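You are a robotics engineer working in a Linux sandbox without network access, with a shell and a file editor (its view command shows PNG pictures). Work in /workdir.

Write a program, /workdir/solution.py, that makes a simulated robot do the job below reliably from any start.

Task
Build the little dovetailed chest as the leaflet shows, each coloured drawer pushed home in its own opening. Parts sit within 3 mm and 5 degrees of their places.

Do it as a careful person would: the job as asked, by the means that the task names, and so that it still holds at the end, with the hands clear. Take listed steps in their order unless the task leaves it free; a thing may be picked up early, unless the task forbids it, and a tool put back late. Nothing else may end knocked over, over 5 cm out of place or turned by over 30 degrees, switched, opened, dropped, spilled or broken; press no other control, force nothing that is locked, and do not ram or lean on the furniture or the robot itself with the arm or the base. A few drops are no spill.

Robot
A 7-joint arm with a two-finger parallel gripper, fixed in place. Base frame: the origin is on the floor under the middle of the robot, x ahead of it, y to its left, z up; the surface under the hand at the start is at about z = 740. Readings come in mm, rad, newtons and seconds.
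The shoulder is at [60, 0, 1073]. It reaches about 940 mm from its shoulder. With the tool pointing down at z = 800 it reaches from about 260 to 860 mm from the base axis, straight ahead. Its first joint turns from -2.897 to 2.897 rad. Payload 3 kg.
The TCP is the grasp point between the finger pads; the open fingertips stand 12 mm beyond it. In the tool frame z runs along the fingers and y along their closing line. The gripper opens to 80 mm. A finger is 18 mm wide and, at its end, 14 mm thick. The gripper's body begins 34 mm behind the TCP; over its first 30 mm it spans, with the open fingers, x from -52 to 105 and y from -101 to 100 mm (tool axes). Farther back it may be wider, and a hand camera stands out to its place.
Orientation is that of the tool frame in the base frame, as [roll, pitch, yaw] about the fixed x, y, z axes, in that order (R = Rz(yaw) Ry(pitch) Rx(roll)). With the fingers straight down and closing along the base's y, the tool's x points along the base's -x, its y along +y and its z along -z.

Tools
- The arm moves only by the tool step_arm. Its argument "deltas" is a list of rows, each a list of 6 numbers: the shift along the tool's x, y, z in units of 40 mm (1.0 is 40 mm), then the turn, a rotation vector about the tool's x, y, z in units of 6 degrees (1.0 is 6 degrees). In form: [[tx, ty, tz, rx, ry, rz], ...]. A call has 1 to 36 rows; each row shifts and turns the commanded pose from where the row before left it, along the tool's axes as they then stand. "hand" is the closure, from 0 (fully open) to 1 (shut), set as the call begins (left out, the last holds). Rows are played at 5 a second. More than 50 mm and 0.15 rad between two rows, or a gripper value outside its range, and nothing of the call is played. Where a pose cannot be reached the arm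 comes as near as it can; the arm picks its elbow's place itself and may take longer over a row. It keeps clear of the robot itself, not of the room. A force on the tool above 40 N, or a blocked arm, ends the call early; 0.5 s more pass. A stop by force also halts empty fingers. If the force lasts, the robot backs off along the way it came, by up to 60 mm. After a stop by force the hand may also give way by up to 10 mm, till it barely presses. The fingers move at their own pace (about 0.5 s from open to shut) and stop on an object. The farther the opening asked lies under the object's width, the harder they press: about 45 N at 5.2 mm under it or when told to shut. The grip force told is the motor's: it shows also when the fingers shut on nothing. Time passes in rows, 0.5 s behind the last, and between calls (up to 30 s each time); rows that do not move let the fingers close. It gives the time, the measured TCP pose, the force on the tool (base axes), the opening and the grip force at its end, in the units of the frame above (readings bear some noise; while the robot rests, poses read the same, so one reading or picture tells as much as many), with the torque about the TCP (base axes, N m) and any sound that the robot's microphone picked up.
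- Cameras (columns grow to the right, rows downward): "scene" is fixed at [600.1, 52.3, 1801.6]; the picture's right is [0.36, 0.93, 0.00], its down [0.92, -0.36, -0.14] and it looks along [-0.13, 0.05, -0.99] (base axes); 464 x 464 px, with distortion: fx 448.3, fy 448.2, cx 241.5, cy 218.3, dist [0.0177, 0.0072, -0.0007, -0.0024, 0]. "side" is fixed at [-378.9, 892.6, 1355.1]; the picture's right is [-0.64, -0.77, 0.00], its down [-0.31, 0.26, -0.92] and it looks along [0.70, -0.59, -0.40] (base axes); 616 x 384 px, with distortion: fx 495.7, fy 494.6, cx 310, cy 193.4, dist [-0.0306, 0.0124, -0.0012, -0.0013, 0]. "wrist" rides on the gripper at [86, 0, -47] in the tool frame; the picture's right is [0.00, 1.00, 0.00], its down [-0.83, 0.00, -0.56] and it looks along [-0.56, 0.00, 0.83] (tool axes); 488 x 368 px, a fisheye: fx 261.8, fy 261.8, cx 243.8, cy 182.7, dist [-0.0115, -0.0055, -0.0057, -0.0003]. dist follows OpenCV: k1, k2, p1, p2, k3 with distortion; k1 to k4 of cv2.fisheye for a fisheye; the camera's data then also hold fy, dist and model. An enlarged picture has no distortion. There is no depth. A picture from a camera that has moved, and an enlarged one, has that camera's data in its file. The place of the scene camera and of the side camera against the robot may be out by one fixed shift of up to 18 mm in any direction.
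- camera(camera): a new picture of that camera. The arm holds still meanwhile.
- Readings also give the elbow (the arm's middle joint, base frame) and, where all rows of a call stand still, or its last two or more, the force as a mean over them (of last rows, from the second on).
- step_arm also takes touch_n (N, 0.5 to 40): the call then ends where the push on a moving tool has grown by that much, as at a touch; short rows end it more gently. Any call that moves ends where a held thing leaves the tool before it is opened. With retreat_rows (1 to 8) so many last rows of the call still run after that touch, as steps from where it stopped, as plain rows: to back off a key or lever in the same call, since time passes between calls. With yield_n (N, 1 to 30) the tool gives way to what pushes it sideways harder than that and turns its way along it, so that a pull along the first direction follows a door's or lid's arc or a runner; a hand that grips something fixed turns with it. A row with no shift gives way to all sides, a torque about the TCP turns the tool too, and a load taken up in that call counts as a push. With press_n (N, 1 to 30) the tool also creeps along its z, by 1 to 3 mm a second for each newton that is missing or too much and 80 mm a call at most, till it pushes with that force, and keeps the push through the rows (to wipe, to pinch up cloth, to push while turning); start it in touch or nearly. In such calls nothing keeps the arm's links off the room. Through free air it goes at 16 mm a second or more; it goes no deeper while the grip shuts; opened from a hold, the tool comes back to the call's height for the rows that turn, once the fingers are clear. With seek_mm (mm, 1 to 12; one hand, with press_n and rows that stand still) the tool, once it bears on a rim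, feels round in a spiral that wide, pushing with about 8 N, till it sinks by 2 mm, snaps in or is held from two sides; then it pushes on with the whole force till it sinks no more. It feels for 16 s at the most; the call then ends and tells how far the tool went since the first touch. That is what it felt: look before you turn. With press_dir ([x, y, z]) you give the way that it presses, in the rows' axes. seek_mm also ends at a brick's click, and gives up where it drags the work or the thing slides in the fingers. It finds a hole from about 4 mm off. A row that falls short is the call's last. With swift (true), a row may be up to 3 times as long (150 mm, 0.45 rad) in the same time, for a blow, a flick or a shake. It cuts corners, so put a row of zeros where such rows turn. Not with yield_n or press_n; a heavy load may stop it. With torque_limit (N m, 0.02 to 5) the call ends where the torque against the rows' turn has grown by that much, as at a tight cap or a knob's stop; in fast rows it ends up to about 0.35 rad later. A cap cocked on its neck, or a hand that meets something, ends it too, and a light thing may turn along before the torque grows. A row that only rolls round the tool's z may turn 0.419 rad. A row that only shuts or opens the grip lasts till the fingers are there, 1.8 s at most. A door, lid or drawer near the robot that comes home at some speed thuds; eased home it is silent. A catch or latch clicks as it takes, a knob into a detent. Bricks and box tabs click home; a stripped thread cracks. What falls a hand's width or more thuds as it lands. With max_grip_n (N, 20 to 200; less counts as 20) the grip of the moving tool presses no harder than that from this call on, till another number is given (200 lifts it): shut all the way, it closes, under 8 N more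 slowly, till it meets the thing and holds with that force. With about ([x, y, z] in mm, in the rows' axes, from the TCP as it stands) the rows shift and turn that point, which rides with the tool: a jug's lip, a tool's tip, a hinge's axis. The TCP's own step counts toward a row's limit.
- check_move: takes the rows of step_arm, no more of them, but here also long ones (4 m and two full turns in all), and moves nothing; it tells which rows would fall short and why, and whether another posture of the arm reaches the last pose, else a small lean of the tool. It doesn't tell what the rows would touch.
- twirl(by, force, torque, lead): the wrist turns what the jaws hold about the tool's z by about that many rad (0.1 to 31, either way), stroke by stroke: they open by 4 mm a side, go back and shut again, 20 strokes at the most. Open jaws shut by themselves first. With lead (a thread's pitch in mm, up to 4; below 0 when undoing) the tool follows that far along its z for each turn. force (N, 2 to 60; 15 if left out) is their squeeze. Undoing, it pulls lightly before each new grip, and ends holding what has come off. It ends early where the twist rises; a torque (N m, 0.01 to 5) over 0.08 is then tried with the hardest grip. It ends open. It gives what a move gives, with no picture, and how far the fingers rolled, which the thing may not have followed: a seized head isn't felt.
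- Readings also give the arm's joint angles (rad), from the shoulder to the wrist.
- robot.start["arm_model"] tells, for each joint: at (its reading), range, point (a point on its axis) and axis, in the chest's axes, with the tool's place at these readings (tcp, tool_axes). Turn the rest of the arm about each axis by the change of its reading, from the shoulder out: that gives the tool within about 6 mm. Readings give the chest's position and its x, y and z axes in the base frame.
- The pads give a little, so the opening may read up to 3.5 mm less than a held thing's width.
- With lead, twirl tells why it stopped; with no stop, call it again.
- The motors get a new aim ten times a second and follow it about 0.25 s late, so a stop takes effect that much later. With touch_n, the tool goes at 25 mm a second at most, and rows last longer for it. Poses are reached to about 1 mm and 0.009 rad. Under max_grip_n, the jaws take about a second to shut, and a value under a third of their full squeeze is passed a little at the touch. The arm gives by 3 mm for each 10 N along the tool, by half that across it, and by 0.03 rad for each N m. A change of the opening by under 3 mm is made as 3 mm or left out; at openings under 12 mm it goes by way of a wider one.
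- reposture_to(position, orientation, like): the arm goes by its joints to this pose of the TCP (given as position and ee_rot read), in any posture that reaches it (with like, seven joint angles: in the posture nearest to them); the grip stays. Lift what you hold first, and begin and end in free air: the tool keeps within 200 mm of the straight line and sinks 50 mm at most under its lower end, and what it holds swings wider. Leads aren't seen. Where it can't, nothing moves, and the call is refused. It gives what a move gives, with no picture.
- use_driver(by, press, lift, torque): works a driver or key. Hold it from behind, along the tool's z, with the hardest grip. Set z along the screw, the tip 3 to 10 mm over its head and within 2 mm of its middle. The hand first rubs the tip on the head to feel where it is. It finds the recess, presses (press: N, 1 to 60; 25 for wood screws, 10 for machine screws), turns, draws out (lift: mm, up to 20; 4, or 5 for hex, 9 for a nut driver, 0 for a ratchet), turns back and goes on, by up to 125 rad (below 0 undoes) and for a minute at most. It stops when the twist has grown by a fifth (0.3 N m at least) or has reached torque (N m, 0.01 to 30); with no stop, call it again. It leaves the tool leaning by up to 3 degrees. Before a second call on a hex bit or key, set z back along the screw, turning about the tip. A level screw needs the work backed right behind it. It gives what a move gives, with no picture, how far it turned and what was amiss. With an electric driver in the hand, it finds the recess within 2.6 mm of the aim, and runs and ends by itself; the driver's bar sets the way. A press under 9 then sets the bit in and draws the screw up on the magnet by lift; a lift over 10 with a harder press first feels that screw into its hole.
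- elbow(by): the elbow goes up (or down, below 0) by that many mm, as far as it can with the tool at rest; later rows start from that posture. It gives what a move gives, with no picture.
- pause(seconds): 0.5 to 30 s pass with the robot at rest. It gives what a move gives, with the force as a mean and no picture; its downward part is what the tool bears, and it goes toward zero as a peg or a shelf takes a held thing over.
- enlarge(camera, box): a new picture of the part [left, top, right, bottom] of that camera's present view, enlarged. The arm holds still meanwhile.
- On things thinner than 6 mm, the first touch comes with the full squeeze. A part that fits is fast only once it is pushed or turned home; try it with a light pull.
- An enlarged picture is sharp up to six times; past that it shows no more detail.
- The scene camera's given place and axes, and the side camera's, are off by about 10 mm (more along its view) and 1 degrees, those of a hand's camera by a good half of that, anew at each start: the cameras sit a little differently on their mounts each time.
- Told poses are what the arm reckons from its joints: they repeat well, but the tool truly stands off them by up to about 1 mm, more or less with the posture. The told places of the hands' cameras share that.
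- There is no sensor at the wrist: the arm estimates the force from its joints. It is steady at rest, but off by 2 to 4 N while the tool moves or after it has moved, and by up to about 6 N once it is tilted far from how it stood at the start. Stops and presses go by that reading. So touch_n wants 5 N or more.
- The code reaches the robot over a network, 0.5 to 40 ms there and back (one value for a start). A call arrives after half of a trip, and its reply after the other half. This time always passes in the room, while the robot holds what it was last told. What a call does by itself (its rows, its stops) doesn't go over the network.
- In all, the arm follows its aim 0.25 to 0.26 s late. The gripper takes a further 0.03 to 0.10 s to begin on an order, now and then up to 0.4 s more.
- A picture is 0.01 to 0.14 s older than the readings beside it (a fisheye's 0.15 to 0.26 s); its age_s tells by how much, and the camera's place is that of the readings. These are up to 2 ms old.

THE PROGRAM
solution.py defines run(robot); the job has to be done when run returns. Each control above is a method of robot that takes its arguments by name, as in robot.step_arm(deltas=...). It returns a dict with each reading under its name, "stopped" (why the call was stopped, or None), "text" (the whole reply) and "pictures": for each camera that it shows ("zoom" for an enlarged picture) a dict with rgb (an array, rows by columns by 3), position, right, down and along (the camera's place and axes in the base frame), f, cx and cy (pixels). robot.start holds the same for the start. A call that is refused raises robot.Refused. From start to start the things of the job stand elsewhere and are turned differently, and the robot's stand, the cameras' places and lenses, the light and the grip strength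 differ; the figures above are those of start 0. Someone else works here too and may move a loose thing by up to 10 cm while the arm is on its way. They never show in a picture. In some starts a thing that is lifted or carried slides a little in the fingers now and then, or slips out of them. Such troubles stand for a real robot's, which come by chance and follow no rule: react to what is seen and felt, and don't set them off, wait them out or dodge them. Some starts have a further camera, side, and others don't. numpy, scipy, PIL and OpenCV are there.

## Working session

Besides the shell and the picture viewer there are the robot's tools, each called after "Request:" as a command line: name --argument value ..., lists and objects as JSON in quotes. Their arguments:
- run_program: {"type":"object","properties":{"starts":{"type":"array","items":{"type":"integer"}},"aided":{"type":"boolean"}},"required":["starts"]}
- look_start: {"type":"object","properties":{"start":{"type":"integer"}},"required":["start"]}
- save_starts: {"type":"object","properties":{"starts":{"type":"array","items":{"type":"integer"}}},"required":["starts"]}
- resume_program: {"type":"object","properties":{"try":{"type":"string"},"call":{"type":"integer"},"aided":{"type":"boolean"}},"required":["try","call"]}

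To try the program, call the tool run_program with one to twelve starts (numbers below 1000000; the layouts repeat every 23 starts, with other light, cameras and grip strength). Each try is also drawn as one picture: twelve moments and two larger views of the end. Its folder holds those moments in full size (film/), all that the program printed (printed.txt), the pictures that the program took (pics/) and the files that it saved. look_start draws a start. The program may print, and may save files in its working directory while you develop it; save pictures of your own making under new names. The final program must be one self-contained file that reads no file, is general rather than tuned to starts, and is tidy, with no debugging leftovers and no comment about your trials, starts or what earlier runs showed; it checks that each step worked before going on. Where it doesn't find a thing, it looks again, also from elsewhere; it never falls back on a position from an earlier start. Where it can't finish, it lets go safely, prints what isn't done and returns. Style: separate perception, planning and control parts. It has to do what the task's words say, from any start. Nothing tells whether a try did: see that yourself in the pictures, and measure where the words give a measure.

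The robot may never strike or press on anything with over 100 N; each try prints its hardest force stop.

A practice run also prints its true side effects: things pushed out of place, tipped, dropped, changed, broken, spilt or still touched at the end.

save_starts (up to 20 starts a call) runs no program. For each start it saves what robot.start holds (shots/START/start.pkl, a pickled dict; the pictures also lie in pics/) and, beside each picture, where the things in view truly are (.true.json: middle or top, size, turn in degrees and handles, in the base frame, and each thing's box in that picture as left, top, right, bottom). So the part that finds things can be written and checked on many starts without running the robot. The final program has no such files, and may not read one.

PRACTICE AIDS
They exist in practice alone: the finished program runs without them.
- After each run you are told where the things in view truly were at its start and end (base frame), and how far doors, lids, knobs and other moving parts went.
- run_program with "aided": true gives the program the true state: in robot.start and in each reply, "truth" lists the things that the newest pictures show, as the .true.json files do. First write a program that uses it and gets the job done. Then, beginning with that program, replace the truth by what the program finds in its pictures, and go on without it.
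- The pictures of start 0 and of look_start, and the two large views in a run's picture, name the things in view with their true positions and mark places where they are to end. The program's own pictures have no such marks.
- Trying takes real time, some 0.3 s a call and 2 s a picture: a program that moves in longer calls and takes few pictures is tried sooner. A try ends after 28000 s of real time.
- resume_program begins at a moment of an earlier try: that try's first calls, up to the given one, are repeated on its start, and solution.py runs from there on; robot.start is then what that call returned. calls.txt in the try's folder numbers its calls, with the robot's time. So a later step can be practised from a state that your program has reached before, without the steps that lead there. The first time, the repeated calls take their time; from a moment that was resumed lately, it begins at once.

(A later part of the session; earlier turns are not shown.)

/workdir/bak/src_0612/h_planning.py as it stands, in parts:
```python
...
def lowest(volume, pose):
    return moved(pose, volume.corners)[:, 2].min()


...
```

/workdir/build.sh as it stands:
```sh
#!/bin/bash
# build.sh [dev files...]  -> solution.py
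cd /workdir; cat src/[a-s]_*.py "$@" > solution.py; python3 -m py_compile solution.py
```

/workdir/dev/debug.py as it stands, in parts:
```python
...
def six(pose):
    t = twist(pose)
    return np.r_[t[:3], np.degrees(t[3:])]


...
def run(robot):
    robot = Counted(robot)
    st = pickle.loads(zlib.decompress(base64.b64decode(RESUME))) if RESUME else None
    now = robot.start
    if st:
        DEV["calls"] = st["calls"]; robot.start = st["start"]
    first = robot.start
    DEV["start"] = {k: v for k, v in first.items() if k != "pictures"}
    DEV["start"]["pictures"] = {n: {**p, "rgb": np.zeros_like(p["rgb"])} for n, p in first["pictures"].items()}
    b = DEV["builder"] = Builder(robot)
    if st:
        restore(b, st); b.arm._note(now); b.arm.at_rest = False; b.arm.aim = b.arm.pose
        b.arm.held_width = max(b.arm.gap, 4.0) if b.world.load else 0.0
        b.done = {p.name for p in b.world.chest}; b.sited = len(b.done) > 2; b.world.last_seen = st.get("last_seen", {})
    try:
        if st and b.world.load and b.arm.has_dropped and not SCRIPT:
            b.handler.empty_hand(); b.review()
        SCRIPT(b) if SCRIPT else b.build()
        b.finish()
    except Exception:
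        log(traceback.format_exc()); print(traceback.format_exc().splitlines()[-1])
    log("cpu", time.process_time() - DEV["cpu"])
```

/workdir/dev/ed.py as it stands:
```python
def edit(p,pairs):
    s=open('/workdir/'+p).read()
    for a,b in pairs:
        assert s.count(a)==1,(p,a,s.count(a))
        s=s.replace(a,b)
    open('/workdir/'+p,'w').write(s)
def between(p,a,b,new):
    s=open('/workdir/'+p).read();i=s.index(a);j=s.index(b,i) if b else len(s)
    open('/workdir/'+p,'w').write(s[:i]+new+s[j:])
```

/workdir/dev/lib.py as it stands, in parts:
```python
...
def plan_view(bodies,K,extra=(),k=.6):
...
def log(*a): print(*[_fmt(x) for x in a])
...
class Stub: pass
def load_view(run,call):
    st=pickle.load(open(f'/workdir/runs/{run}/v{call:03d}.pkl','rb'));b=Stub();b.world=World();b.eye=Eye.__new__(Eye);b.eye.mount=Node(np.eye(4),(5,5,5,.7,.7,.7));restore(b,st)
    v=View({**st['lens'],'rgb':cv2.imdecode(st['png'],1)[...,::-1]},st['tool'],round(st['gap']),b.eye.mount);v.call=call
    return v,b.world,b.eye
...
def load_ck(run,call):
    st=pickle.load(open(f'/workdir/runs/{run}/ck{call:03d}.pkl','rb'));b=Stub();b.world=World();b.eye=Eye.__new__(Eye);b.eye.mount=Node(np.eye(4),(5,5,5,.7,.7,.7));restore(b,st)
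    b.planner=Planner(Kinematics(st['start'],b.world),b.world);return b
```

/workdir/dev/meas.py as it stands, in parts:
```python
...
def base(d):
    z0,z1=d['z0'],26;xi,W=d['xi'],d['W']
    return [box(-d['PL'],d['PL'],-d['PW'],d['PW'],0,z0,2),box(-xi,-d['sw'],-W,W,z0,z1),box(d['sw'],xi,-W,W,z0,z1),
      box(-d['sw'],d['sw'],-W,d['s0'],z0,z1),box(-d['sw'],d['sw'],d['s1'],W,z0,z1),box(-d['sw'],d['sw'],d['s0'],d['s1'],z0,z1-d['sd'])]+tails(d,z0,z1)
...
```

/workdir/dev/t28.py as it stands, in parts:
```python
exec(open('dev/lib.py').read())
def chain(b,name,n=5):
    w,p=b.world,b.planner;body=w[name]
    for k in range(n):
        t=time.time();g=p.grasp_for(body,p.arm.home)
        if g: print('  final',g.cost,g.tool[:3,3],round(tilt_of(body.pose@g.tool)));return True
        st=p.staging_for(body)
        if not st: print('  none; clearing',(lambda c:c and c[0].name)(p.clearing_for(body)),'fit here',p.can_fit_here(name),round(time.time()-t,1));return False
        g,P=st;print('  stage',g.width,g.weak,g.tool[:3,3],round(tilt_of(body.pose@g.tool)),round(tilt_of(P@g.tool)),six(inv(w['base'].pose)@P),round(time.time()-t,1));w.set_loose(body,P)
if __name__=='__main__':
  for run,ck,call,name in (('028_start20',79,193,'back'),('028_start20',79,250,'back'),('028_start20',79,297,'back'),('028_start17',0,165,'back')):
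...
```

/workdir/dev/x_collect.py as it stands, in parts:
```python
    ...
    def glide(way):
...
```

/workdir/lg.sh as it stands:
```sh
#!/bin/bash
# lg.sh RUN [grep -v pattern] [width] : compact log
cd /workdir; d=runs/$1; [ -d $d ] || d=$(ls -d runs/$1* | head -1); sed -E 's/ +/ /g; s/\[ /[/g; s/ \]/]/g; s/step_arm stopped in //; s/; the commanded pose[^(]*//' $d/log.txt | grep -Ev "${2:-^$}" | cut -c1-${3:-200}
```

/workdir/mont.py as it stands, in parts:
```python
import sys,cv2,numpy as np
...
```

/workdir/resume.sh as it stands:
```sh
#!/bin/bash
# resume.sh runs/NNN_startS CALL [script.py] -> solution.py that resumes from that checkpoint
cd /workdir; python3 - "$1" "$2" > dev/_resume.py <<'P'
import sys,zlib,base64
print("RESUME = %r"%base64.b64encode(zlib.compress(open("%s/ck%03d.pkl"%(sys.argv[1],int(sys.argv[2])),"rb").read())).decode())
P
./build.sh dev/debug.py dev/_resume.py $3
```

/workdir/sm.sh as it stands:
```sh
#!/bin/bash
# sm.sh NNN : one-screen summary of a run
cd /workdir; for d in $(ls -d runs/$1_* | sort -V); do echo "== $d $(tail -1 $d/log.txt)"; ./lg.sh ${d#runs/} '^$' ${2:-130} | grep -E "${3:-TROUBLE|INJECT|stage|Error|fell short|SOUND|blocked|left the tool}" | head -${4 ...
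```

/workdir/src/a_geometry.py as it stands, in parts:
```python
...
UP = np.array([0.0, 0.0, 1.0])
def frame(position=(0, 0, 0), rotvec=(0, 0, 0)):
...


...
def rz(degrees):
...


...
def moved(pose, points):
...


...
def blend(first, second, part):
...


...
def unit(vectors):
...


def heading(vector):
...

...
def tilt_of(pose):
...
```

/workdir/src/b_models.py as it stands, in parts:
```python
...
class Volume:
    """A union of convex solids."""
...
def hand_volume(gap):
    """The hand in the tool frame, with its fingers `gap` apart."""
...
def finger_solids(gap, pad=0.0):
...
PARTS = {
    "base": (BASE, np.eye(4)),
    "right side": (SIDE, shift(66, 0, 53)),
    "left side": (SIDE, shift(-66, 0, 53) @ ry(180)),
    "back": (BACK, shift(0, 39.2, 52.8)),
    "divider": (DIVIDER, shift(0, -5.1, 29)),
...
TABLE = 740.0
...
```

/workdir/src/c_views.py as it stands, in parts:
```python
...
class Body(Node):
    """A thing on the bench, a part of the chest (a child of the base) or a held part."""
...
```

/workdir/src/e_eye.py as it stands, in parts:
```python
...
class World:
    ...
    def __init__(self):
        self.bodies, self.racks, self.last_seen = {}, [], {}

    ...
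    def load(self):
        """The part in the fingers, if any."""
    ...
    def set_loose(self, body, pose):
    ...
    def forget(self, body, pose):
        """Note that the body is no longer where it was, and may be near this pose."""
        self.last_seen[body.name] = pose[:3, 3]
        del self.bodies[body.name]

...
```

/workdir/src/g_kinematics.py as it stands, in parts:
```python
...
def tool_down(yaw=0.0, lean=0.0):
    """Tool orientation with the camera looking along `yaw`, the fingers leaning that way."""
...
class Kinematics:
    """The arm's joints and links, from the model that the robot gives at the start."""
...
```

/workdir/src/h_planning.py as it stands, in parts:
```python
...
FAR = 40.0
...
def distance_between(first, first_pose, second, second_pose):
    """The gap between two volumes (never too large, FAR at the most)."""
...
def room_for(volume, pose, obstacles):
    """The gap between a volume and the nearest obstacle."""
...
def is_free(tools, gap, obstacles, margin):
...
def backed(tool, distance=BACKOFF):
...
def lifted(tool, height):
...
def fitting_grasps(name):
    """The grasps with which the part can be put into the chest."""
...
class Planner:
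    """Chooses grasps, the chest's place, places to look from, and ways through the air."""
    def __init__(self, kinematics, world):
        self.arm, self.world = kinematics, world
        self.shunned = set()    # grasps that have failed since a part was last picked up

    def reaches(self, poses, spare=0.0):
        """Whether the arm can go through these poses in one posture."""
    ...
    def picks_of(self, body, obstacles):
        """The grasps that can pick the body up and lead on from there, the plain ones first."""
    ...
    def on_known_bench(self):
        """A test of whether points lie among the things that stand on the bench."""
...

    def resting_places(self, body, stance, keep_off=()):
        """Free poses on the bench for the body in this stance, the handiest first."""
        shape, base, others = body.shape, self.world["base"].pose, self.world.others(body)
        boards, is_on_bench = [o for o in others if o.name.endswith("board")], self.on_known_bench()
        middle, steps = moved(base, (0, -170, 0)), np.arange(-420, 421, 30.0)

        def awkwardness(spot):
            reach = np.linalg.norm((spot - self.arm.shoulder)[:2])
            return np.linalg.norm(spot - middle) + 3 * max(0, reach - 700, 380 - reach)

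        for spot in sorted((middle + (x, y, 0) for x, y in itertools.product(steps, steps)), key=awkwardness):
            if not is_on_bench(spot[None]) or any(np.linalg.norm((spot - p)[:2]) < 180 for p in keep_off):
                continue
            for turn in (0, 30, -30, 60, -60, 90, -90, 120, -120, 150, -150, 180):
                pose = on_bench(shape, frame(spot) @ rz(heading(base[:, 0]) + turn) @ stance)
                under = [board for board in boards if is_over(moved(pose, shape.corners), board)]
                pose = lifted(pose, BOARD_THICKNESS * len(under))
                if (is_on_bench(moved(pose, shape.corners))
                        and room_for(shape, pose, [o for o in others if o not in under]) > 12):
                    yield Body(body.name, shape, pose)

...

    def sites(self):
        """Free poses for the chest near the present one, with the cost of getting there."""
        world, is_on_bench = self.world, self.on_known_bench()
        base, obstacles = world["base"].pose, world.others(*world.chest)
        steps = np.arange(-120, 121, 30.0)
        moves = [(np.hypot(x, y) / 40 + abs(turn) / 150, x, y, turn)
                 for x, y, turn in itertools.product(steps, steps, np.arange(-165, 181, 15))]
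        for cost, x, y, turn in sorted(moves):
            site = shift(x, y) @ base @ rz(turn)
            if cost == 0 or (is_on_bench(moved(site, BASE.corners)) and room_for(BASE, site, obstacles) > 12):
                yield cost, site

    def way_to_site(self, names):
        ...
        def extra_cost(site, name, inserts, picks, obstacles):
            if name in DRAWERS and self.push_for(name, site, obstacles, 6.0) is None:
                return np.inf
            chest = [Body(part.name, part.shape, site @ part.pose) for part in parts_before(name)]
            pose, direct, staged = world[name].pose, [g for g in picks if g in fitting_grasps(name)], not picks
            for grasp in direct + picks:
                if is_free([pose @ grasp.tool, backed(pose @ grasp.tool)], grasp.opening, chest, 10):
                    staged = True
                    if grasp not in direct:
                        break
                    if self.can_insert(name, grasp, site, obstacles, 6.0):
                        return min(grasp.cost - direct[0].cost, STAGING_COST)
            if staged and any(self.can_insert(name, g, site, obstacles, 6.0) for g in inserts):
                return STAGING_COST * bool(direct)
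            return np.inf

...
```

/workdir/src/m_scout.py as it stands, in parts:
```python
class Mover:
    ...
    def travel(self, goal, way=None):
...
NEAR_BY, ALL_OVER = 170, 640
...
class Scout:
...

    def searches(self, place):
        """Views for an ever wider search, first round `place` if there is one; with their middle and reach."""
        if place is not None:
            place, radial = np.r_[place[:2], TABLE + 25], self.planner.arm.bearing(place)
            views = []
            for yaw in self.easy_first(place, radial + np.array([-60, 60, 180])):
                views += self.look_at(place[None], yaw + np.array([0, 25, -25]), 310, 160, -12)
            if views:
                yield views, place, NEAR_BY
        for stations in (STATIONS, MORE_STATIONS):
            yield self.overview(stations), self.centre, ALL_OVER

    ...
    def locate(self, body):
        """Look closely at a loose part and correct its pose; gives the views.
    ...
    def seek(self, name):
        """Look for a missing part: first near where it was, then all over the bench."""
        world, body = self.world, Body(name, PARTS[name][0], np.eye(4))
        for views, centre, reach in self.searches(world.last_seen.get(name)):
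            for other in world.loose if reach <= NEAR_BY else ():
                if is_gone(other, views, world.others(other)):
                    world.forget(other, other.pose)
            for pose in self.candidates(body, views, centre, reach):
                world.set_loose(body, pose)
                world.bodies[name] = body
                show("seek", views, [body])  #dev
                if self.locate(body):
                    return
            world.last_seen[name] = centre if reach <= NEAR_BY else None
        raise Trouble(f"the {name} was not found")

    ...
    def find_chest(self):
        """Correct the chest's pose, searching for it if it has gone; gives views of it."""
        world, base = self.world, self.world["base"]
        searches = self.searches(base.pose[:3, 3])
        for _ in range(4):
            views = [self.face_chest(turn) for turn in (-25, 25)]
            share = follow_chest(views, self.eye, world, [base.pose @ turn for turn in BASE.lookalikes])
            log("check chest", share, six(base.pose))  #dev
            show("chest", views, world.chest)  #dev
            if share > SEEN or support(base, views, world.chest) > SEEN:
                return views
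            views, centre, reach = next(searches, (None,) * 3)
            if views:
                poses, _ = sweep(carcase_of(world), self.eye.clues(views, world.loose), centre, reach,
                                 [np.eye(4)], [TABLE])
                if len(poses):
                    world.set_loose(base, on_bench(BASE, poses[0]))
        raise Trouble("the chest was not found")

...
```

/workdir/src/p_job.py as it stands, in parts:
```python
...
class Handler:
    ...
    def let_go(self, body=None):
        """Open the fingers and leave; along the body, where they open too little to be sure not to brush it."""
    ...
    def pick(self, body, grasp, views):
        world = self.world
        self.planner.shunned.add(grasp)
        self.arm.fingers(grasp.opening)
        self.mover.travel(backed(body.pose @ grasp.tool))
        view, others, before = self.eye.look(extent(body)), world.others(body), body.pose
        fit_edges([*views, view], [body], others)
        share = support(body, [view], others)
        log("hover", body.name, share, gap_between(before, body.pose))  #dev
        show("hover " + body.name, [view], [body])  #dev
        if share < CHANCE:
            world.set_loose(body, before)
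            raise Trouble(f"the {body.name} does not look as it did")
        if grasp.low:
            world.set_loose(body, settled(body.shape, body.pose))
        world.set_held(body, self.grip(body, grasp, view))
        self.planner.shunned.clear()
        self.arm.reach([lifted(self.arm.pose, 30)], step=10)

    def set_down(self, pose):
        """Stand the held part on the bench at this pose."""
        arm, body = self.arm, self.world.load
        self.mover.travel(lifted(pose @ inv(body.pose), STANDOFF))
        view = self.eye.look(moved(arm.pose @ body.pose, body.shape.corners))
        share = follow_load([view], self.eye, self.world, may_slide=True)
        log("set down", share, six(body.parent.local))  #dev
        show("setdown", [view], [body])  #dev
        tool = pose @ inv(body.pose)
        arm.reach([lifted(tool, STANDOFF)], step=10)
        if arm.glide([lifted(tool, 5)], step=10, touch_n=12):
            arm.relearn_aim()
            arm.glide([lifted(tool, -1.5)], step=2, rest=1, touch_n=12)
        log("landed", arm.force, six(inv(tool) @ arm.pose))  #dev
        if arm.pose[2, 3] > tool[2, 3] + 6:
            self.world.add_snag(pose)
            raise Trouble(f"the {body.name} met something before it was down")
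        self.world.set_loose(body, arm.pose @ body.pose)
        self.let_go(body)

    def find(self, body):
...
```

```bash
cd /workdir && ./lg.sh 036 '^$' 140 | tail -11; python3 - <<'P'
import cv2,numpy as np,glob
ims=[cv2.resize(cv2.imread(glob.glob('runs/036*/o*_%s.jpg'%k)[0]),(380,380),interpolation=cv2.INTER_AREA) for k in 'abcd']
cv2.imwrite('v/a.png',np.hstack(ims))
P
```

```text
[239 485s] locate divider (0.87 0.78) 39.18 [74.85 593.27 757.24 36.15 93.66 -31.62]
[239 485s] stage [-14.54 0. 0.] [338.91 612.59 780.9 87.16 -26.39 -26.39]
[242 496s] hover divider 0.83 (0.16 0.39)
[245 500s] grip divider 39.80 [-0.3 -0.3 0.5]
[248 508s] set down 0.89 [-0.16 -0.07 -0.1 -0.03 0.28 -0.04]
[251 512s] landed [0.5 1.2 4.3] [-0.08 0.07 -0.26 -0.13 0.09 0.3]
[253 513s] a 0.75 39.80 [0.8 1.4 4.3] [326.8 620.5 781.4 136.99 -42.01 78.74]
[256 515s] b 0.60 54.90 [-1.2 -0.4 -1.4] [327.6 620.3 779.8 137.3 -41.5 78.92]
[258 516s] c 0.86 54.90 [-0.6 1.3 -1.1] [316.6 627.2 787.6 137.3 -41.5 78.92]
[260 518s] d 0.81 54.90 [-0.1 1.4 -1.4] [294.6 641.3 802.8 137.3 -41.5 78.92]
[265 524s] cpu 4.48
```

View /workdir/v/a.png

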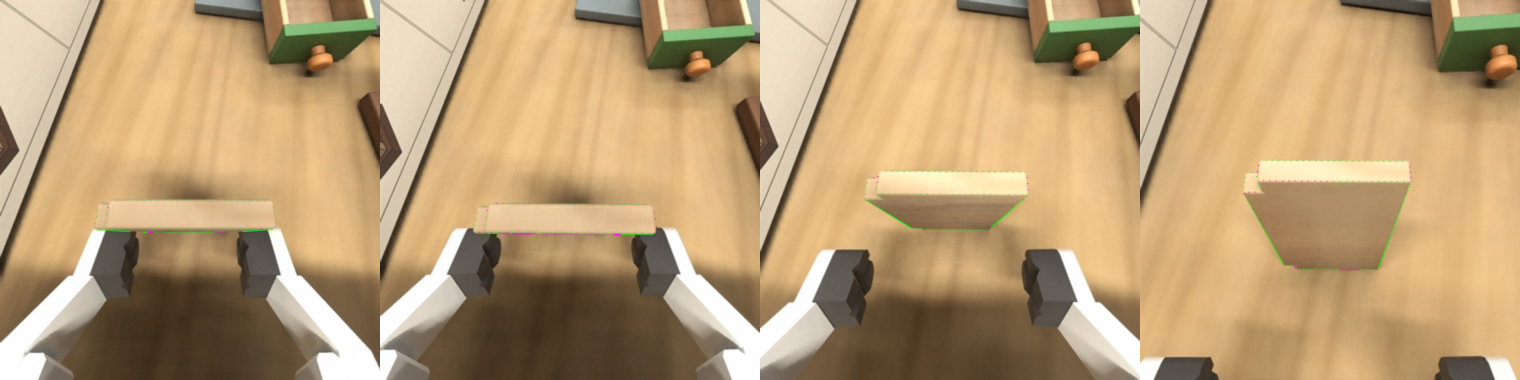

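```bash
cd /workdir && python3 - <<'P'
exec(open('dev/ed.py').read())
edit('src/h_planning.py',[
("""        self.shunned = set()    # grasps that have failed since a part was last picked up
""","""        self.shunned = set()    # grasps that have failed since a part was last picked up
        self.random = np.random.default_rng(0)
"""),
("""        def awkwardness(spot):
            reach = np.linalg.norm((spot - self.arm.shoulder)[:2])
            return np.linalg.norm(spot - middle) + 3 * max(0, reach - 700, 380 - reach)

        for spot in sorted((middle + (x, y, 0) for x, y in itertools.product(steps, steps)), key=awkwardness):
""","""        spots = [middle + (x, y, 0) for x, y in itertools.product(steps, steps)]
        for spot in sorted(spots, key=lambda spot: np.linalg.norm(spot - middle) + 3 * self.strain(spot)):
"""),
("""np.arange(-420, 421, 30.0)

        spots""","""np.arange(-420, 421, 30.0)
        spots"""),
("""    def resting_places(self""","""    def strain(self, spot):
        \"\"\"How far a spot is outside the ring in which the arm works easily.\"\"\"
        reach = np.linalg.norm((spot - self.arm.shoulder)[:2])
        return max(0, reach - 700, 380 - reach)

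    def resting_places(self"""),
("""    def sites(self):""","""    def shoves_of(self, body):
        \"\"\"Shifts by which the body can slide along the bench, roughly the most useful first.\"\"\"
        others, is_on_bench, found = self.world.others(body), self.on_known_bench(), []
        bars = [other for other in others if not other.name.endswith("board")]
        need = min(0.0, room_for(body.shape, lifted(body.pose, 3), others)) - 0.5
        for bearing in range(0, 360, 20):
            for stroke in range(15, 106, 15):
                step = stroke * rz(bearing)[:3, 0]
                pose = frame(step) @ body.pose
                if room_for(body.shape, lifted(pose, 3), others) < need:
                    break
                merit = room_for(body.shape, pose, bars) - 0.3 * self.strain(pose[:3, 3])
                found.append((merit + 50 * is_on_bench(pose[None, :3, 3]) + 10 * self.random.random(), step))
        return [step for _, step in sorted(found, key=lambda entry: -entry[0])]

    def shove_for(self, body):
        \"\"\"The poses from and to which the shut fingers go to push the body into the open, or None.\"\"\"
        others, fingers = self.world.others(body), Volume(finger_solids(0))
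        middle, points = body.pose[:3, 3], moved(body.pose, body.shape.wire)
        for step in self.shoves_of(body):
            way = unit(step)
            line = points[abs((points - middle) @ np.cross(way, UP)) < 14]
            ahead = (line - middle) @ way
            height = line[ahead < ahead.min() + 6, 2].min() + 2
            for lean, turn in itertools.product((0, 25, -25, 45, -45), (0, 90, 180, 270)):
                start = frame(middle + (ahead.min() - 22) * way) @ tool_down(heading(way) + turn, lean)
                start = lifted(start, height - lowest(fingers, start))
                end = frame(step + 10 * way) @ start
                poses = [lifted(start, 40), *(blend(start, end, k / 6) for k in range(7)), lifted(end, 40)]
                if (room_for(hand_volume(0), start, [body]) > 3 and is_free(poses, 0, others, 1.0)
                        and self.reaches(poses)):
                    return start, end
        return None

    def sites(self):"""),
])
edit('src/p_job.py',[
("""        self.world.set_loose(body, arm.pose @ body.pose)
        self.let_go(body)
""","""        # If the arm still pressed, it would spring as the fingers open and might upset the part.
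        arm.glide([arm.pose], rest=1)
        self.world.set_loose(body, arm.pose @ body.pose)
        self.let_go(body)

    def shove(self, body):
        \"\"\"Push a part that cannot be gripped where it lies, so that it has to be looked for anew.\"\"\"
        arm, stroke = self.arm, self.planner.shove_for(body)
        log("shove", body.name, stroke and [six(pose) for pose in stroke])  #dev
        if stroke:
            start, end = stroke
            arm.fingers(0)
            self.mover.travel(lifted(start, 40))
            arm.reach([start], step=6, touch_n=10)
            arm.glide([end], step=6, touch_n=12)
            arm.glide([lifted(blend(arm.pose, start, 0.1), height) for height in (0, 60)], step=15)
            arm.fingers(80)
        self.world.forget(body, arm.pose if stroke else body.pose)
"""),
("""        planner.shunned.clear()
        world.forget(body, body.pose)
""","""        planner.shunned.clear()
        self.shove(body)
"""),
])
P
cat > /tmp/t.py <<'P'
exec(open('dev/t28.py').read().split("if __name__")[0])
for run,call,name in (('035_start27',120,'right side'),('035_start30',238,'divider'),('028_start20',297,'back')):
    v,w,e=load_view(run,call);b=Stub();b.world=w;b.planner=Planner(Kinematics(load_ck(run,int(sorted(glob.glob(f'runs/{run}/ck*'))[0][-7:-4])).planner.arm and pickle.load(open(sorted(glob.glob(f'runs/{run}/ck*'))[0],'rb'))['start'],w),w)
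    print(run,six(w[name].pose));chain(b,name,1)
    for k in range(2):
        t=time.time();s=b.planner.shove_for(w[name]);print('  shove',s and (s[0][:3,3],s[1][:3,3],round(tilt_of(s[0]))),round(time.time()-t,1))
P
python3 /tmp/t.py
```

```text
035_start27 [165.38 718.48 767.76  24.81  77.14 -34.82]
  none; clearing None fit here True 1.0
  shove (array([242.61, 746.59, 779.1 ]), array([219.12, 738.04, 779.1 ]), 0) 0.0
  shove (array([242.61, 746.59, 779.1 ]), array([219.12, 738.04, 779.1 ]), 0) 0.0
035_start30 [628.07 192.62 755.47 -84.1  112.    34.99]
  none; clearing None fit here False 1.2
  shove None 2.8
  shove None 2.8
028_start20 [716.48 596.42 741.28  76.08  57.37  57.28]
  none; clearing None fit here True 4.0
  shove None 4.2
  shove None 4.8
```

```bash
cd /workdir && cat >> dev/lib.py <<'P'
def case(run,call):
    v,w,e=load_view(run,call);b=Stub();b.world,b.eye,b.view=w,e,v
    b.planner=Planner(Kinematics(pickle.load(open(sorted(glob.glob(f'/workdir/runs/{run}/ck*'))[0],'rb'))['start'],w),w);return b
P
cat > /tmp/t.py <<'P'
exec(open('dev/lib.py').read())
ims=[]
for run,call,name in (('035_start27',120,'right side'),('035_start30',238,'divider')):
    b=case(run,call);w=b.world;body=w[name];o=w.others(body)
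    print(run,{x.name:round(distance_between(body.shape,lifted(body.pose,3),x.shape,x.pose),1) for x in o if distance_between(body.shape,body.pose,x.shape,x.pose)<20})
    S=b.planner.shoves_of(body);d={}
    for s in S: k=round(heading(s));d[k]=max(d.get(k,0),round(np.linalg.norm(s)))
    print(sorted(d.items()))
    im=plan_view(w.others(),b.planner.arm,k=2);x,y=body.pose[:2,3];c=int((750-y)*2),int((1000-x)*2)
    im=cv2.copyMakeBorder(im,400,400,400,400,cv2.BORDER_CONSTANT,value=(255,255,255));ims.append(im[c[1]+120:c[1]+680,c[0]+120:c[0]+680])
cv2.imwrite('v/a.png',np.hstack(ims))
P
python3 /tmp/t.py
```

```text
035_start27 {'top': np.float32(-0.6), 'carcase board': np.float32(2.9), 'rack': np.float32(5.9)}
[(-160, 15), (80, 15)]
035_start30 {'base': np.float32(-0.5), 'left side': np.float32(-1.3), 'back': np.float32(-2.6)}
[(-40, 15), (-20, 75), (0, 75), (20, 90), (40, 105), (60, 75), (80, 60), (100, 60), (120, 75), (140, 90), (160, 105), (180, 15)]
```

View /workdir/v/a.png

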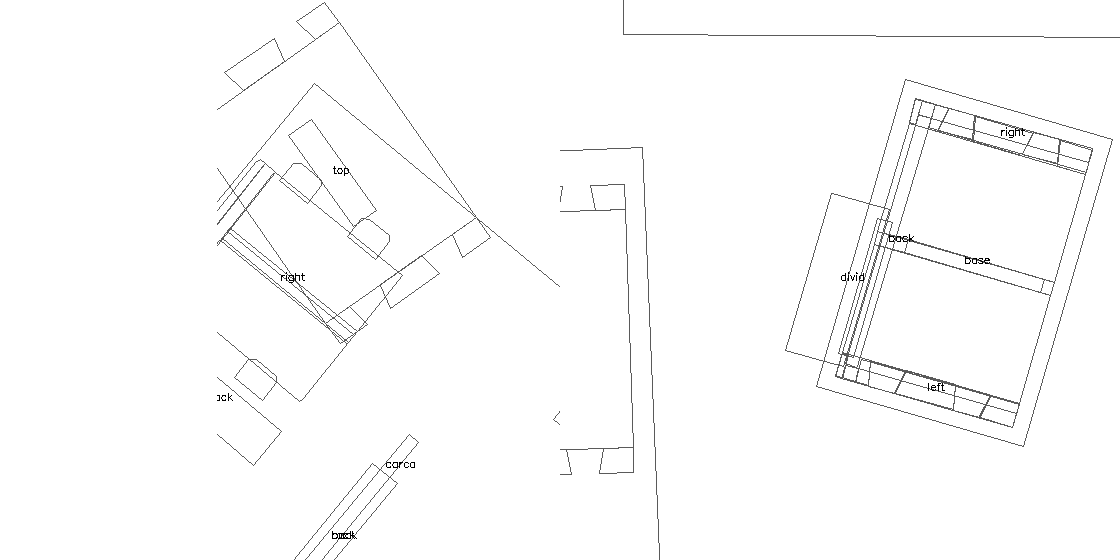

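```bash
cd /workdir && python3 - <<'P'
exec(open('dev/ed.py').read())
edit('src/h_planning.py',[
("""        need = min(0.0, room_for(body.shape, lifted(body.pose, 3), others)) - 0.5
""","""        # It slides off the loose parts on which it lies.
        others = [o for o in others if o not in self.world.loose or room_for(body.shape, body.pose, [o]) > 3]
        need = min(0.0, room_for(body.shape, lifted(body.pose, 3), others)) - 0.5
"""),
("""        for step in self.shoves_of(body):
            way = unit(step)
            line = points[abs((points - middle) @ np.cross(way, UP)) < 14]
            ahead = (line - middle) @ way
            height = line[ahead < ahead.min() + 6, 2].min() + 2
            for lean, turn in itertools.product((0, 25, -25, 45, -45), (0, 90, 180, 270)):
                start = frame(middle + (ahead.min() - 22) * way) @ tool_down(heading(way) + turn, lean)
                start = lifted(start, height - lowest(fingers, start))
""","""        for step, aside in itertools.product(self.shoves_of(body), (0, 9, -9)):
            way, across = unit(step), unit(np.cross(step, UP))
            middle = body.pose[:3, 3] + aside * across
            line = points[abs((points - middle) @ across) < 10]
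            ahead = (line - middle) @ way
            spot, height = middle + (ahead.min() - 22) * way, line[ahead < ahead.min() + 6, 2].min() + 2
            for lean, turn in itertools.product((0, 25, -25, 45, -45), (0, 90, 180, 270)):
                start = backed(frame(spot) @ tool_down(heading(way) + turn, lean), 12)
                start = lifted(start, height - lowest(fingers, start))
"""),
("""        middle, points = body.pose[:3, 3], moved(body.pose, body.shape.wire)
""","""        points = moved(body.pose, body.shape.wire)
"""),
])
P
cat > /tmp/t.py <<'P'
exec(open('dev/t28.py').read().split("if __name__")[0])
for run,call,name in (('035_start27',120,'right side'),('035_start30',238,'divider'),('028_start20',297,'back')):
    b=case(run,call);w=b.world
    print(run,six(w[name].pose))
    for k in range(2):
        t=time.time();s=b.planner.shove_for(w[name]);print('  shove',s and (s[0][:3,3],s[1][:3,3],round(tilt_of(s[0]))),round(time.time()-t,1))
P
python3 /tmp/t.py; ./resume.sh runs/035_start27 106
```

```text
035_start27 [165.38 718.48 767.76  24.81  77.14 -34.82]
  shove (array([212.63, 769.88, 771.53]), array([181.99, 744.17, 771.53]), 0) 0.3
  shove (array([212.63, 769.88, 771.53]), array([181.99, 744.17, 771.53]), 0) 0.3
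035_start30 [628.07 192.62 755.47 -84.1  112.    34.99]
  shove None 9.4
  shove None 8.4
028_start20 [716.48 596.42 741.28  76.08  57.37  57.28]
  shove None 13.5
  shove None 15.7
```

Request:
resume_program --try "035_start27" --call 106

```text
start 27: the program ran to its end; ended at 1334 s after 584 calls; force stops 0; side effects: none; picture: runs/037_start27/film.png
truly, at the start (base frame, mm): chest base middle [291.0, 436.0, 753.0], turned 39.0 degrees; chest side middle [56.0, 795.0, 803.0], turned 141.0 degrees; chest side middle [106.0, 754.0, 803.0], turned -39.0 degrees; chest back panel middle [36.0, 693.0, 791.0], turned -39.0 degrees; chest divider middle [73.0, 548.0, 772.0], turned -39.0 degrees; chest shelf middle [-61.0, 633.0, 772.0], turned -90.0 degrees; chest top middle [219.0, 692.0, 768.0], turned -145.0 degrees; red brad drawer middle [598.0, 282.0, 766.0], turned -172.0 degrees; yellow brad drawer middle [360.0, 269.0, 769.0], turned 104.0 degrees; blue brad drawer middle [506.0, 161.0, 769.0], turned -25.0 degrees; green brad drawer middle [465.0, 409.0, 769.0], turned -157.0 degrees; carcase board middle [72.0, 666.0, 751.0], turned -39.0 degrees
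truly, at the end (base frame, mm): chest base middle [289.0, 431.0, 753.0], turned 144.0 degrees; chest side middle [342.0, 392.0, 806.0], turned -36.0 degrees; chest side middle [235.0, 470.0, 806.0], turned 144.0 degrees; chest back panel middle [266.0, 398.0, 806.0], turned -36.0 degrees; chest divider middle [292.0, 435.0, 782.0], turned -36.0 degrees; chest shelf middle [291.0, 434.0, 824.0], turned 144.0 degrees; chest top middle [289.0, 431.0, 864.0], turned -36.0 degrees; red brad drawer middle [321.0, 422.0, 784.0], turned 144.0 degrees; yellow brad drawer middle [271.0, 458.0, 784.0], turned 144.0 degrees; blue brad drawer middle [321.0, 421.0, 827.0], turned 144.0 degrees; green brad drawer middle [270.0, 458.0, 827.0], turned 144.0 degrees; chest leaflet middle [541.0, 676.0, 873.0], turned -47.0 degrees; drawer board middle [470.0, 292.0, 745.0], turned -25.0 degrees; carcase board middle [72.0, 666.0, 751.0], turned -39.0 degrees
```

```bash
cd /workdir && sed -i 's/TROUBLE|INJECT|stage|Error/TROUBLE|INJECT|shove|stage|Error/' sm.sh && ./sm.sh 037 150; ./resume.sh runs/035_start30 210
```

```text
== runs/037_start27 [690 1334s] cpu 337.95
[120 285s] shove right side ([212.56 769.83 771.85 169.14 61.56 -0.] [181.92 744.12 771.85 169.14 61.56 -0.])
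[126 300s] TROUBLE the right side cannot be gripped
[157 402s] shove right side ([179.57 762.46 770.01 155.88 90. -0.] [167.07 740.81 770.01 155.88 90. -0.])
[163 416s] TROUBLE the right side cannot be gripped
[185 463s] shove right side ([78.33 731.67 776.49 -76.07 163.14 0.] [97.48 715.6 776.49 -76.07 163.14 0.])
[191 480s] TROUBLE the right side cannot be gripped
[223 586s] shove right side ([99.49 632.74 778.99 -150.61 70.23 33.39] [118.64 648.81 778.99 -150.61 70.23 33.39])
[229 598s] TROUBLE the right side cannot be gripped
[251 657s] stage right side 62 [-10.06 0. 55.] 35.50 [390.15 571.43 791.7 0. 0. 144.04]
[408 852s] STOPPED row 7: the held thing left the tool(-0.90 -0.30 -0.30)
[408 852s] TROUBLE the part has slipped out of the fingers
[503 1034s] stage red 56 [0. -23. 11.] 10.84 [390.42 570.09 758. 0. 0. 83.86]
```

Request:
resume_program --try "035_start30" --call 210

```text
start 30: the program ran to its end; ended at 1695 s after 457 calls; force stops 0; side effects: none; picture: runs/038_start30/film.png
truly, at the start (base frame, mm): chest base middle [639.0, 140.0, 753.0], turned -104.0 degrees; chest side middle [627.0, 508.0, 803.0], turned 92.0 degrees; chest side middle [630.0, 444.0, 803.0], turned -88.0 degrees; chest back panel middle [537.0, 455.0, 791.0], turned -88.0 degrees; chest divider middle [454.0, 332.0, 772.0], turned -88.0 degrees; chest shelf middle [425.0, 519.0, 772.0], turned 95.0 degrees; chest top middle [603.0, 345.0, 768.0], turned 2.0 degrees; red brad drawer middle [604.0, -240.0, 769.0], turned -80.0 degrees; yellow brad drawer middle [457.0, -73.0, 769.0], turned 168.0 degrees; blue brad drawer middle [460.0, -219.0, 769.0], turned -137.0 degrees; green brad drawer middle [649.0, -129.0, 769.0], turned -41.0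 degrees; carcase board middle [541.0, 410.0, 751.0], turned -88.0 degrees
truly, at the end (base frame, mm): chest base middle [637.0, 131.0, 753.0], turned -16.0 degrees; chest side middle [574.0, 149.0, 806.0], turned 164.0 degrees; chest side middle [701.0, 112.0, 806.0], turned -16.0 degrees; chest back panel middle [648.0, 168.0, 806.0], turned 164.0 degrees; chest divider middle [631.0, 195.0, 756.0], turned -106.0 degrees; chest shelf middle [425.0, 519.0, 772.0], turned 95.0 degrees; chest top middle [603.0, 345.0, 768.0], turned 2.0 degrees; red brad drawer middle [604.0, -240.0, 769.0], turned -80.0 degrees; yellow brad drawer middle [457.0, -73.0, 769.0], turned 168.0 degrees; blue brad drawer middle [460.0, -219.0, 769.0], turned -137.0 degrees; green brad drawer middle [649.0, -129.0, 769.0], turned -41.0 degrees
<run_path>.Trouble: the divider was not found
```

```bash
cd /workdir && ./sm.sh 038 150; ./resume.sh runs/035_start21 306
```

```text
== runs/038_start30 [667 1695s] cpu 466.54
[233 454s] shove divider None
[233 454s] TROUBLE the divider cannot be gripped
[256 534s] shove divider None
[256 534s] TROUBLE the divider cannot be gripped
[317 723s] TROUBLE the divider was not found
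[361 855s] TROUBLE the divider was not found
[385 915s] TROUBLE the divider is not where it was
[439 1070s] TROUBLE the divider was not found
[496 1224s] TROUBLE the divider was not found
[544 1362s] TROUBLE the divider was not found
[584 1467s] TROUBLE the divider was not found
[623 1576s] TROUBLE the divider was not found
[667 1695s] TROUBLE the divider was not found
```

Request:
resume_program --try "035_start21" --call 306

```text
start 21: the program ran to its end; ended at 1031 s after 235 calls; force stops 0; side effects: none; picture: runs/039_start21/film.png
truly, at the start (base frame, mm): chest base middle [326.0, 575.0, 753.0], turned -141.0 degrees; chest side middle [60.0, 829.0, 803.0], turned 147.0 degrees; chest side middle [113.0, 794.0, 803.0], turned -33.0 degrees; chest back panel middle [50.0, 725.0, 791.0], turned -33.0 degrees; chest divider middle [102.0, 586.0, 772.0], turned -33.0 degrees; chest shelf middle [-21.0, 659.0, 772.0], turned -174.0 degrees; chest top middle [206.0, 708.0, 768.0], turned 139.0 degrees; red brad drawer middle [568.0, 418.0, 769.0], turned 136.0 degrees; yellow brad drawer middle [296.0, 299.0, 765.0], turned 48.0 degrees; blue brad drawer middle [466.0, 324.0, 769.0], turned 148.0 degrees; green brad drawer middle [441.0, 440.0, 769.0], turned 163.0 degrees
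truly, at the end (base frame, mm): chest base middle [266.0, 482.0, 753.0], turned 174.0 degrees; chest side middle [332.0, 475.0, 806.0], turned -6.0 degrees; chest side middle [200.0, 488.0, 806.0], turned 175.0 degrees; chest back panel middle [262.0, 442.0, 806.0], turned -6.0 degrees; chest divider middle [267.0, 486.0, 782.0], turned -5.0 degrees; chest shelf middle [267.0, 487.0, 824.0], turned -6.0 degrees; chest top middle [266.0, 481.0, 863.0], turned 174.0 degrees; red brad drawer middle [299.0, 490.0, 784.0], turned 174.0 degrees; yellow brad drawer middle [235.0, 496.0, 784.0], turned 174.0 degrees; blue brad drawer middle [299.0, 490.0, 827.0], turned 174.0 degrees; green brad drawer middle [235.0, 496.0, 827.0], turned 174.0 degrees; drawer board middle [472.0, 337.0, 745.0], turned -44.0 degrees; carcase board middle [89.0, 702.0, 751.0], turned -33.0 degrees; chest leaflet middle [497.0, 793.0, 873.0], turned -45.0 degrees
```

```bash
cd /workdir && ./sm.sh 039 150
```

```text
== runs/039_start21 [541 1031s] cpu 110.29
[384 815s] stage yellow 56 [0. 0. 8.] 15.99 [283.18 650.66 758. 0. 0. 174.25]
```

```bash
cd /workdir && ./lg.sh 038_start30 'paint|calib|find|gone|line up|watch|probe|slide|entered|checkpoint' 130 | head -36
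```

```text
[218 390s] check chest 0.80 [637.13 130.93 752.79 0.08 -0.02 -16.12]
[224 405s] candidates divider ((0.73 0.71) (0.46 0.44) (0.71 0.69) (0.11 0.11))
[227 431s] locate divider (0.47) 0.47 [631.4 198.42 759.84 32.71 24.65 -102.35]
[229 437s] locate divider (0.73 0.80) 36.21 [630.37 194.9 755.99 -84.57 112.35 34.55]
[229 437s] site cost 0.00
[229 437s] site ()
[231 448s] locate divider (0.76) 20.51 [630.41 195.14 755.99 -84.38 112.24 34.74]
[233 454s] locate divider (0.72 0.81) 31.65 [630.43 195.19 755.79 -84.58 112.28 34.67]
[233 454s] shove divider None
[233 454s] TROUBLE the divider cannot be gripped
[241 473s] check chest 0.79 [637.11 130.86 752.7 0.11 -0.02 -16.14]
[247 488s] candidates divider ((0.68 0.64) (0.49 0.46) (0.65 0.65) (0.21 0.19))
[250 514s] locate divider (0.57) 13.74 [631.85 197. 756.57 -86.74 111.98 33.9]
[252 520s] locate divider (0.70 0.81) 32.55 [630.42 195.05 755.87 -84.5 112.34 34.72]
[252 520s] site cost 0.00
[252 520s] site ()
[254 528s] locate divider (0.70) 10.25 [630.44 195.19 756.25 -84.62 112.28 34.56]
[256 534s] locate divider (0.70 0.80) 31.61 [630.29 194.86 755.99 -84.55 112.4 34.55]
[256 534s] shove divider None
[256 534s] TROUBLE the divider cannot be gripped
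[264 552s] check chest 0.80 [636.87 130.87 752.51 0.11 0.04 -16.09]
[270 567s] candidates divider ((0.69 0.65) (0.50 0.48) (0.69 0.63) (0.22 0.21))
[272 584s] locate divider (0.51) 2.17 [631.85 191.3 748.37 -59.3 83.51 56.09]
[274 592s] locate divider (0.78) 8.20 [629.01 186.51 767.85 77.76 58.25 -83.05]
[276 597s] locate divider (0.75 0.11) 11.89 [628.93 186.58 768.2 -60.1 79.97 55.43]
[278 600s] locate divider (0.46) 6.79 [739.05 99.35 780.61 -26.53 -10.11 -1.66]
[280 607s] locate divider (0.45 0.16) 2.36 [734.62 99.47 769.26 -20.1 -12.64 -5.47]
[282 612s] locate divider (0.46 0.15 0.43) 7.23 [734.62 99.7 769.22 -20.69 -12.21 -5.19]
[292 627s] candidates divider ((0.63 0.57))
[304 663s] candidates divider ((0.49 0.48))
[306 686s] locate divider (0.46) 7.04 [732.57 26.12 760.47 15.01 -31.88 8.46]
[308 690s] locate divider (0.45 0.12) 5.23 [732.31 25.77 760.84 14.55 -32.32 8.07]
[311 706s] locate divider (0.51 0.12 0.10) 3.49 [731.76 8.37 761.09 9.13 -32.45 5.26]
[313 715s] locate divider (0.40) 3.69 [0.56 303.4 767.71 14.9 43.3 146.15]
[315 719s] locate divider (0.44 0.02) 1.85 [8.21 296.3 768.5 2.49 60.68 134.3]
[317 723s] locate divider (0.55 0.02 0.03) 4.99 [18.8 284.35 764.92 -21.94 76.86 129.36]
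```

```bash
cd /workdir && python3 - <<'P'
exec(open('dev/ed.py').read())
edit('src/h_planning.py',[
("""            pose, direct, staged = world[name].pose, [g for g in picks if g in fitting_grasps(name)], not picks
""","""            pose, direct = world[name].pose, [g for g in picks if g in fitting_grasps(name)]
            staged = not picks and room_for(world[name].shape, pose, chest) >= FAR
"""),
("itertools.product(self.shoves_of(body), (0, 9, -9))","itertools.product(self.shoves_of(body), (0, 12, -12))"),
("itertools.product((0, 25, -25, 45, -45), (0, 90, 180, 270))","itertools.product((0, 30, -30, 45, -45), (0, 90, 180, 270))"),
("""            line = points[abs((points - middle) @ across) < 10]
""","""            line = points[abs((points - middle) @ across) < 13]
"""),
("merit = room_for(body.shape, pose, bars) - 0.3","merit = room_for(body.shape, pose, bars) + stroke / 8 - 0.3"),
])
edit('src/e_eye.py',[
("""        self.last_seen[body.name] = pose[:3, 3]
""","""        earlier = [place for place in self.last_seen[body.name] if np.linalg.norm(place - pose[:3, 3]) > 120]
        self.last_seen[body.name] = [pose[:3, 3], *earlier[:1]]
"""),
("self.bodies, self.racks, self.last_seen = {}, [], {}","self.bodies, self.racks, self.last_seen = {}, [], {name: [] for name in PARTS}"),
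])
edit('src/m_scout.py',[
('''    def searches(self, place):
        """Views for an ever wider search, first round `place` if there is one; with their middle and reach."""
        if place is not None:
            place, radial = np.r_[place[:2], TABLE + 25], self.planner.arm.bearing(place)
            views = []
''','''    def searches(self, places):
        """Views for a search round these places, and then all over; with their middle and reach."""
        for place in places:
            place, views = np.r_[place[:2], TABLE + 25], []
            radial = self.planner.arm.bearing(place) + self.planner.random.uniform(-20, 20)
'''),
("""        for views, centre, reach in self.searches(world.last_seen.get(name)):
""","""        places = world.last_seen[name]
        for views, centre, reach in self.searches(places):
"""),
("""                if self.locate(body):
                    return
            world.last_seen[name] = centre if reach <= NEAR_BY else None
""","""                if self.locate(body):
                    return
                world.last_seen[name] = places
"""),
("searches = self.searches(base.pose[:3, 3])","searches = self.searches([base.pose[:3, 3]])"),
])
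edit('dev/debug.py',[("""b.world.last_seen = st.get("last_seen", {})""","""b.world.last_seen.update({k: v if isinstance(v, list) else [] if v is None else [v] for k, v in st.get("last_seen", {}).items()})""")])
P
python3 /tmp/t.py 2>&1 | head -6; ./resume.sh runs/035_start30 210
```

```text
035_start27 [165.38 718.48 767.76  24.81  77.14 -34.82]
  shove (array([191.22, 787.25, 767.21]), array([163.72, 739.62, 767.21]), 0) 3.1
  shove (array([191.22, 787.25, 767.21]), array([163.72, 739.62, 767.21]), 0) 2.5
035_start30 [628.07 192.62 755.47 -84.1  112.    34.99]
  shove None 8.4
  shove None 8.4
```

Request:
resume_program --try "035_start30" --call 210

```text
start 30: the program ran to its end; ended at 1420 s after 486 calls; force stops 0; side effects: none; picture: runs/040_start30/film.png
truly, at the start (base frame, mm): chest base middle [639.0, 140.0, 753.0], turned -104.0 degrees; chest side middle [627.0, 508.0, 803.0], turned 92.0 degrees; chest side middle [630.0, 444.0, 803.0], turned -88.0 degrees; chest back panel middle [537.0, 455.0, 791.0], turned -88.0 degrees; chest divider middle [454.0, 332.0, 772.0], turned -88.0 degrees; chest shelf middle [425.0, 519.0, 772.0], turned 95.0 degrees; chest top middle [603.0, 345.0, 768.0], turned 2.0 degrees; red brad drawer middle [604.0, -240.0, 769.0], turned -80.0 degrees; yellow brad drawer middle [457.0, -73.0, 769.0], turned 168.0 degrees; blue brad drawer middle [460.0, -219.0, 769.0], turned -137.0 degrees; green brad drawer middle [649.0, -129.0, 769.0], turned -41.0 degrees; carcase board middle [541.0, 410.0, 751.0], turned -88.0 degrees
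truly, at the end (base frame, mm): chest base middle [610.0, 103.0, 753.0], turned -15.0 degrees; chest side middle [546.0, 121.0, 806.0], turned 165.0 degrees; chest side middle [674.0, 86.0, 806.0], turned -15.0 degrees; chest back panel middle [621.0, 141.0, 806.0], turned 165.0 degrees; chest divider middle [609.0, 98.0, 782.0], turned -15.0 degrees; chest shelf middle [608.0, 99.0, 824.0], turned -15.0 degrees; chest top middle [611.0, 103.0, 863.0], turned -15.0 degrees; red brad drawer middle [576.0, 101.0, 784.0], turned -15.0 degrees; yellow brad drawer middle [638.0, 84.0, 784.0], turned -15.0 degrees; blue brad drawer middle [576.0, 101.0, 827.0], turned -15.0 degrees; green brad drawer middle [637.0, 84.0, 827.0], turned -15.0 degrees; chest leaflet middle [840.0, 90.0, 873.0], turned -91.0 degrees; drawer board middle [541.0, -146.0, 745.0], turned -106.0 degrees; carcase board middle [541.0, 411.0, 751.0], turned -88.0 degrees
```

```bash
cd /workdir && ./sm.sh 040 150 'TROUBLE|INJECT|shove|stage|Error|fell short|blocked|left the tool|site|landed' 20
```

```text
== runs/040_start30 [696 1420s] cpu 376.17
[229 446s] site cost 10.12
[229 446s] site [577.21 70.89 752.79 0.06 -0.02 -16.17]
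[245 484s] shove divider ([564.14 220.53 757.04 88.17 -125.92 23.62] [601.72 206.85 757.04 88.17 -125.92 23.62])
[251 500s] TROUBLE the divider cannot be gripped
[269 566s] site cost inf
[269 566s] site None
[273 587s] shove divider ([657.25 135.97 757.06 110.64 -92.83 45.83] [650.3 175.36 757.06 110.64 -92.83 45.83])
[279 600s] TROUBLE the divider cannot be gripped
[297 660s] site cost inf
[297 660s] site None
[301 687s] shove divider ([714.1 216.42 754. 0. 180. -0.] [614.1 216.42 754. 0. 180. -0.])
[307 702s] TROUBLE the divider cannot be gripped
[325 763s] site cost inf
[325 763s] site None
[329 781s] shove divider ([624.32 180.17 757.04 88.17 -125.92 23.62] [530.35 214.37 757.04 88.17 -125.92 23.62])
[336 803s] TROUBLE the divider cannot be gripped
[354 859s] site cost inf
[354 859s] site None
[358 884s] stage divider 41.20 [-10. -22. 0.] 0.00 [444.02 118.84 743. 100.88 41.72 -100.88]
[370 909s] landed [0.3 -0.7 3.4] [0.13 0.08 -0.15 -0. 0.04 -0.12]
```

```bash
cd /workdir && ./lg.sh 040_start30 'paint|calib|find|gone|line up|probe|slide|entered|checkpoint|candid' 120 | awk -F'[[ ]' '$2>=229 && $2<=358' | grep -E "move|grip|watch|follow|STOP|locate divider \([0-9. ]{9}\)" | head -22
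```

```text
[229 446s] locate divider (0.71 0.82) 27.34 [630.29 195.1 755.88 -84.62 112.31 34.64]
[229 446s] move chest 11 11
[232 464s] watch 0.80 0 [636.96 130.63 752.89 -16.13] 
[235 467s] grip left side 12.20 [1. -0.9 2.3]
[239 473s] watch 0.80 0 [577.97 72.15 752.86 -15.17] 
[243 480s] locate divider (0.41 0.47) 4.37 [621.91 194.19 743.01 -60.21 80.42 55.26]
[251 500s] TROUBLE the divider cannot be gripped
[269 566s] locate divider (0.75 0.73) 46.28 [650. 179.97 742.54 -53.68 78.29 53.42]
[273 587s] locate divider (0.63 0.74) 22.34 [649.48 180.01 742.56 -53.68 78.32 53.37]
[279 600s] TROUBLE the divider cannot be gripped
[297 660s] locate divider (0.79 0.83) 26.73 [646.31 204.41 742.77 -54.13 77.58 54.38]
[301 687s] locate divider (0.86 0.80) 31.83 [646.61 204.42 742.65 -54.17 77.59 54.35]
[307 702s] TROUBLE the divider cannot be gripped
[325 763s] locate divider (0.71 0.83) 27.94 [561.39 196.62 742.61 -61.98 73.4 62.18]
[329 781s] locate divider (0.81 0.76) 35.85 [561.09 196.8 742.71 -62.34 74.01 62.]
[336 803s] TROUBLE the divider cannot be gripped
[354 859s] locate divider (0.73 0.81) 31.00 [474.93 214.39 742.74 -64.97 71.99 64.66]
[358 884s] locate divider (0.80 0.84) 24.14 [474.92 214.26 742.74 -64.78 72.08 64.97]
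```

```bash
cd /workdir && python3 - <<'P'
exec(open('dev/ed.py').read())
s=open('src/h_planning.py').read()
a=s.index("    def shove_for(self, body):");b=s.index("    def sites(self):")
s=s[:a]+'''    def stroke_for(self, body, step):
        """The poses from and to which the shut fingers go to push the body by this step, or None."""
        others, fingers = self.world.others(body), Volume(finger_solids(0))
        way, across, points = unit(step), unit(np.cross(step, UP)), moved(body.pose, body.shape.wire)
        for aside in (0, 12, -12):
            middle = body.pose[:3, 3] + aside * across
            line = points[abs((points - middle) @ across) < 13]
            ahead = (line - middle) @ way
            spot, height = middle + (ahead.min() - 22) * way, line[ahead < ahead.min() + 6, 2].min() + 2
            for lean, turn in itertools.product((0, 30, -30, 45, -45), (0, 90, 180, 270)):
                start = backed(frame(spot) @ tool_down(heading(way) + turn, lean), 12)
                start = lifted(start, height - lowest(fingers, start))
                end = frame(step + 10 * way) @ start
                poses = [lifted(start, 40), *(blend(start, end, k / 6) for k in range(7)), lifted(end, 40)]
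                if (room_for(hand_volume(0), start, [body]) > 3 and is_free(poses, 0, others, 1.0)
                        and self.reaches(poses)):
                    return start, end
        return None

    def shove_for(self, body):
        """A stroke that pushes the body to where it can be picked up, or else to more room; or None."""
        others, steps = self.world.others(body), self.shoves_of(body)
        freeing = (step for step in steps
                   if any(self.picks_of(Body(body.name, body.shape, frame(step) @ body.pose), others)))
        return next(filter(None, (self.stroke_for(body, step) for step in itertools.chain(freeing, steps))), None)

'''+s[b:]
open('src/h_planning.py','w').write(s)
P
sed -i "s/('028_start20',297,'back')/('040_start30',269,'divider')/" /tmp/t.py; python3 /tmp/t.py; cat > dev/d_all.py <<'P'
DROPS = {"side": .4, "back": .35, "divider": .45, "shelf": .45, "top": .35, "red": .25, "yellow": .25, "blue": .25, "green": .25}
ROWS = (3, 13)
P
./build.sh dev/debug.py dev/d_all.py
```

```text
035_start27 [165.38 718.48 767.76  24.81  77.14 -34.82]
  shove (array([145.14, 798.73, 767.96]), array([157.29, 729.79, 767.96]), 30) 6.0
  shove (array([145.14, 798.73, 767.96]), array([154.69, 744.57, 767.96]), 30) 3.9
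035_start30 [628.07 192.62 755.47 -84.1  112.    34.99]
  shove None 30.8
  shove None 30.2
040_start30 [650.11 179.95 742.33 -53.52  77.93  53.43]
  shove (array([657.87, 135.91, 756.41]), array([650.93, 175.3 , 756.41]), 45) 2.6
  shove (array([643.76, 143.97, 756.38]), array([650.71, 183.36, 756.38]), 45) 1.3
```

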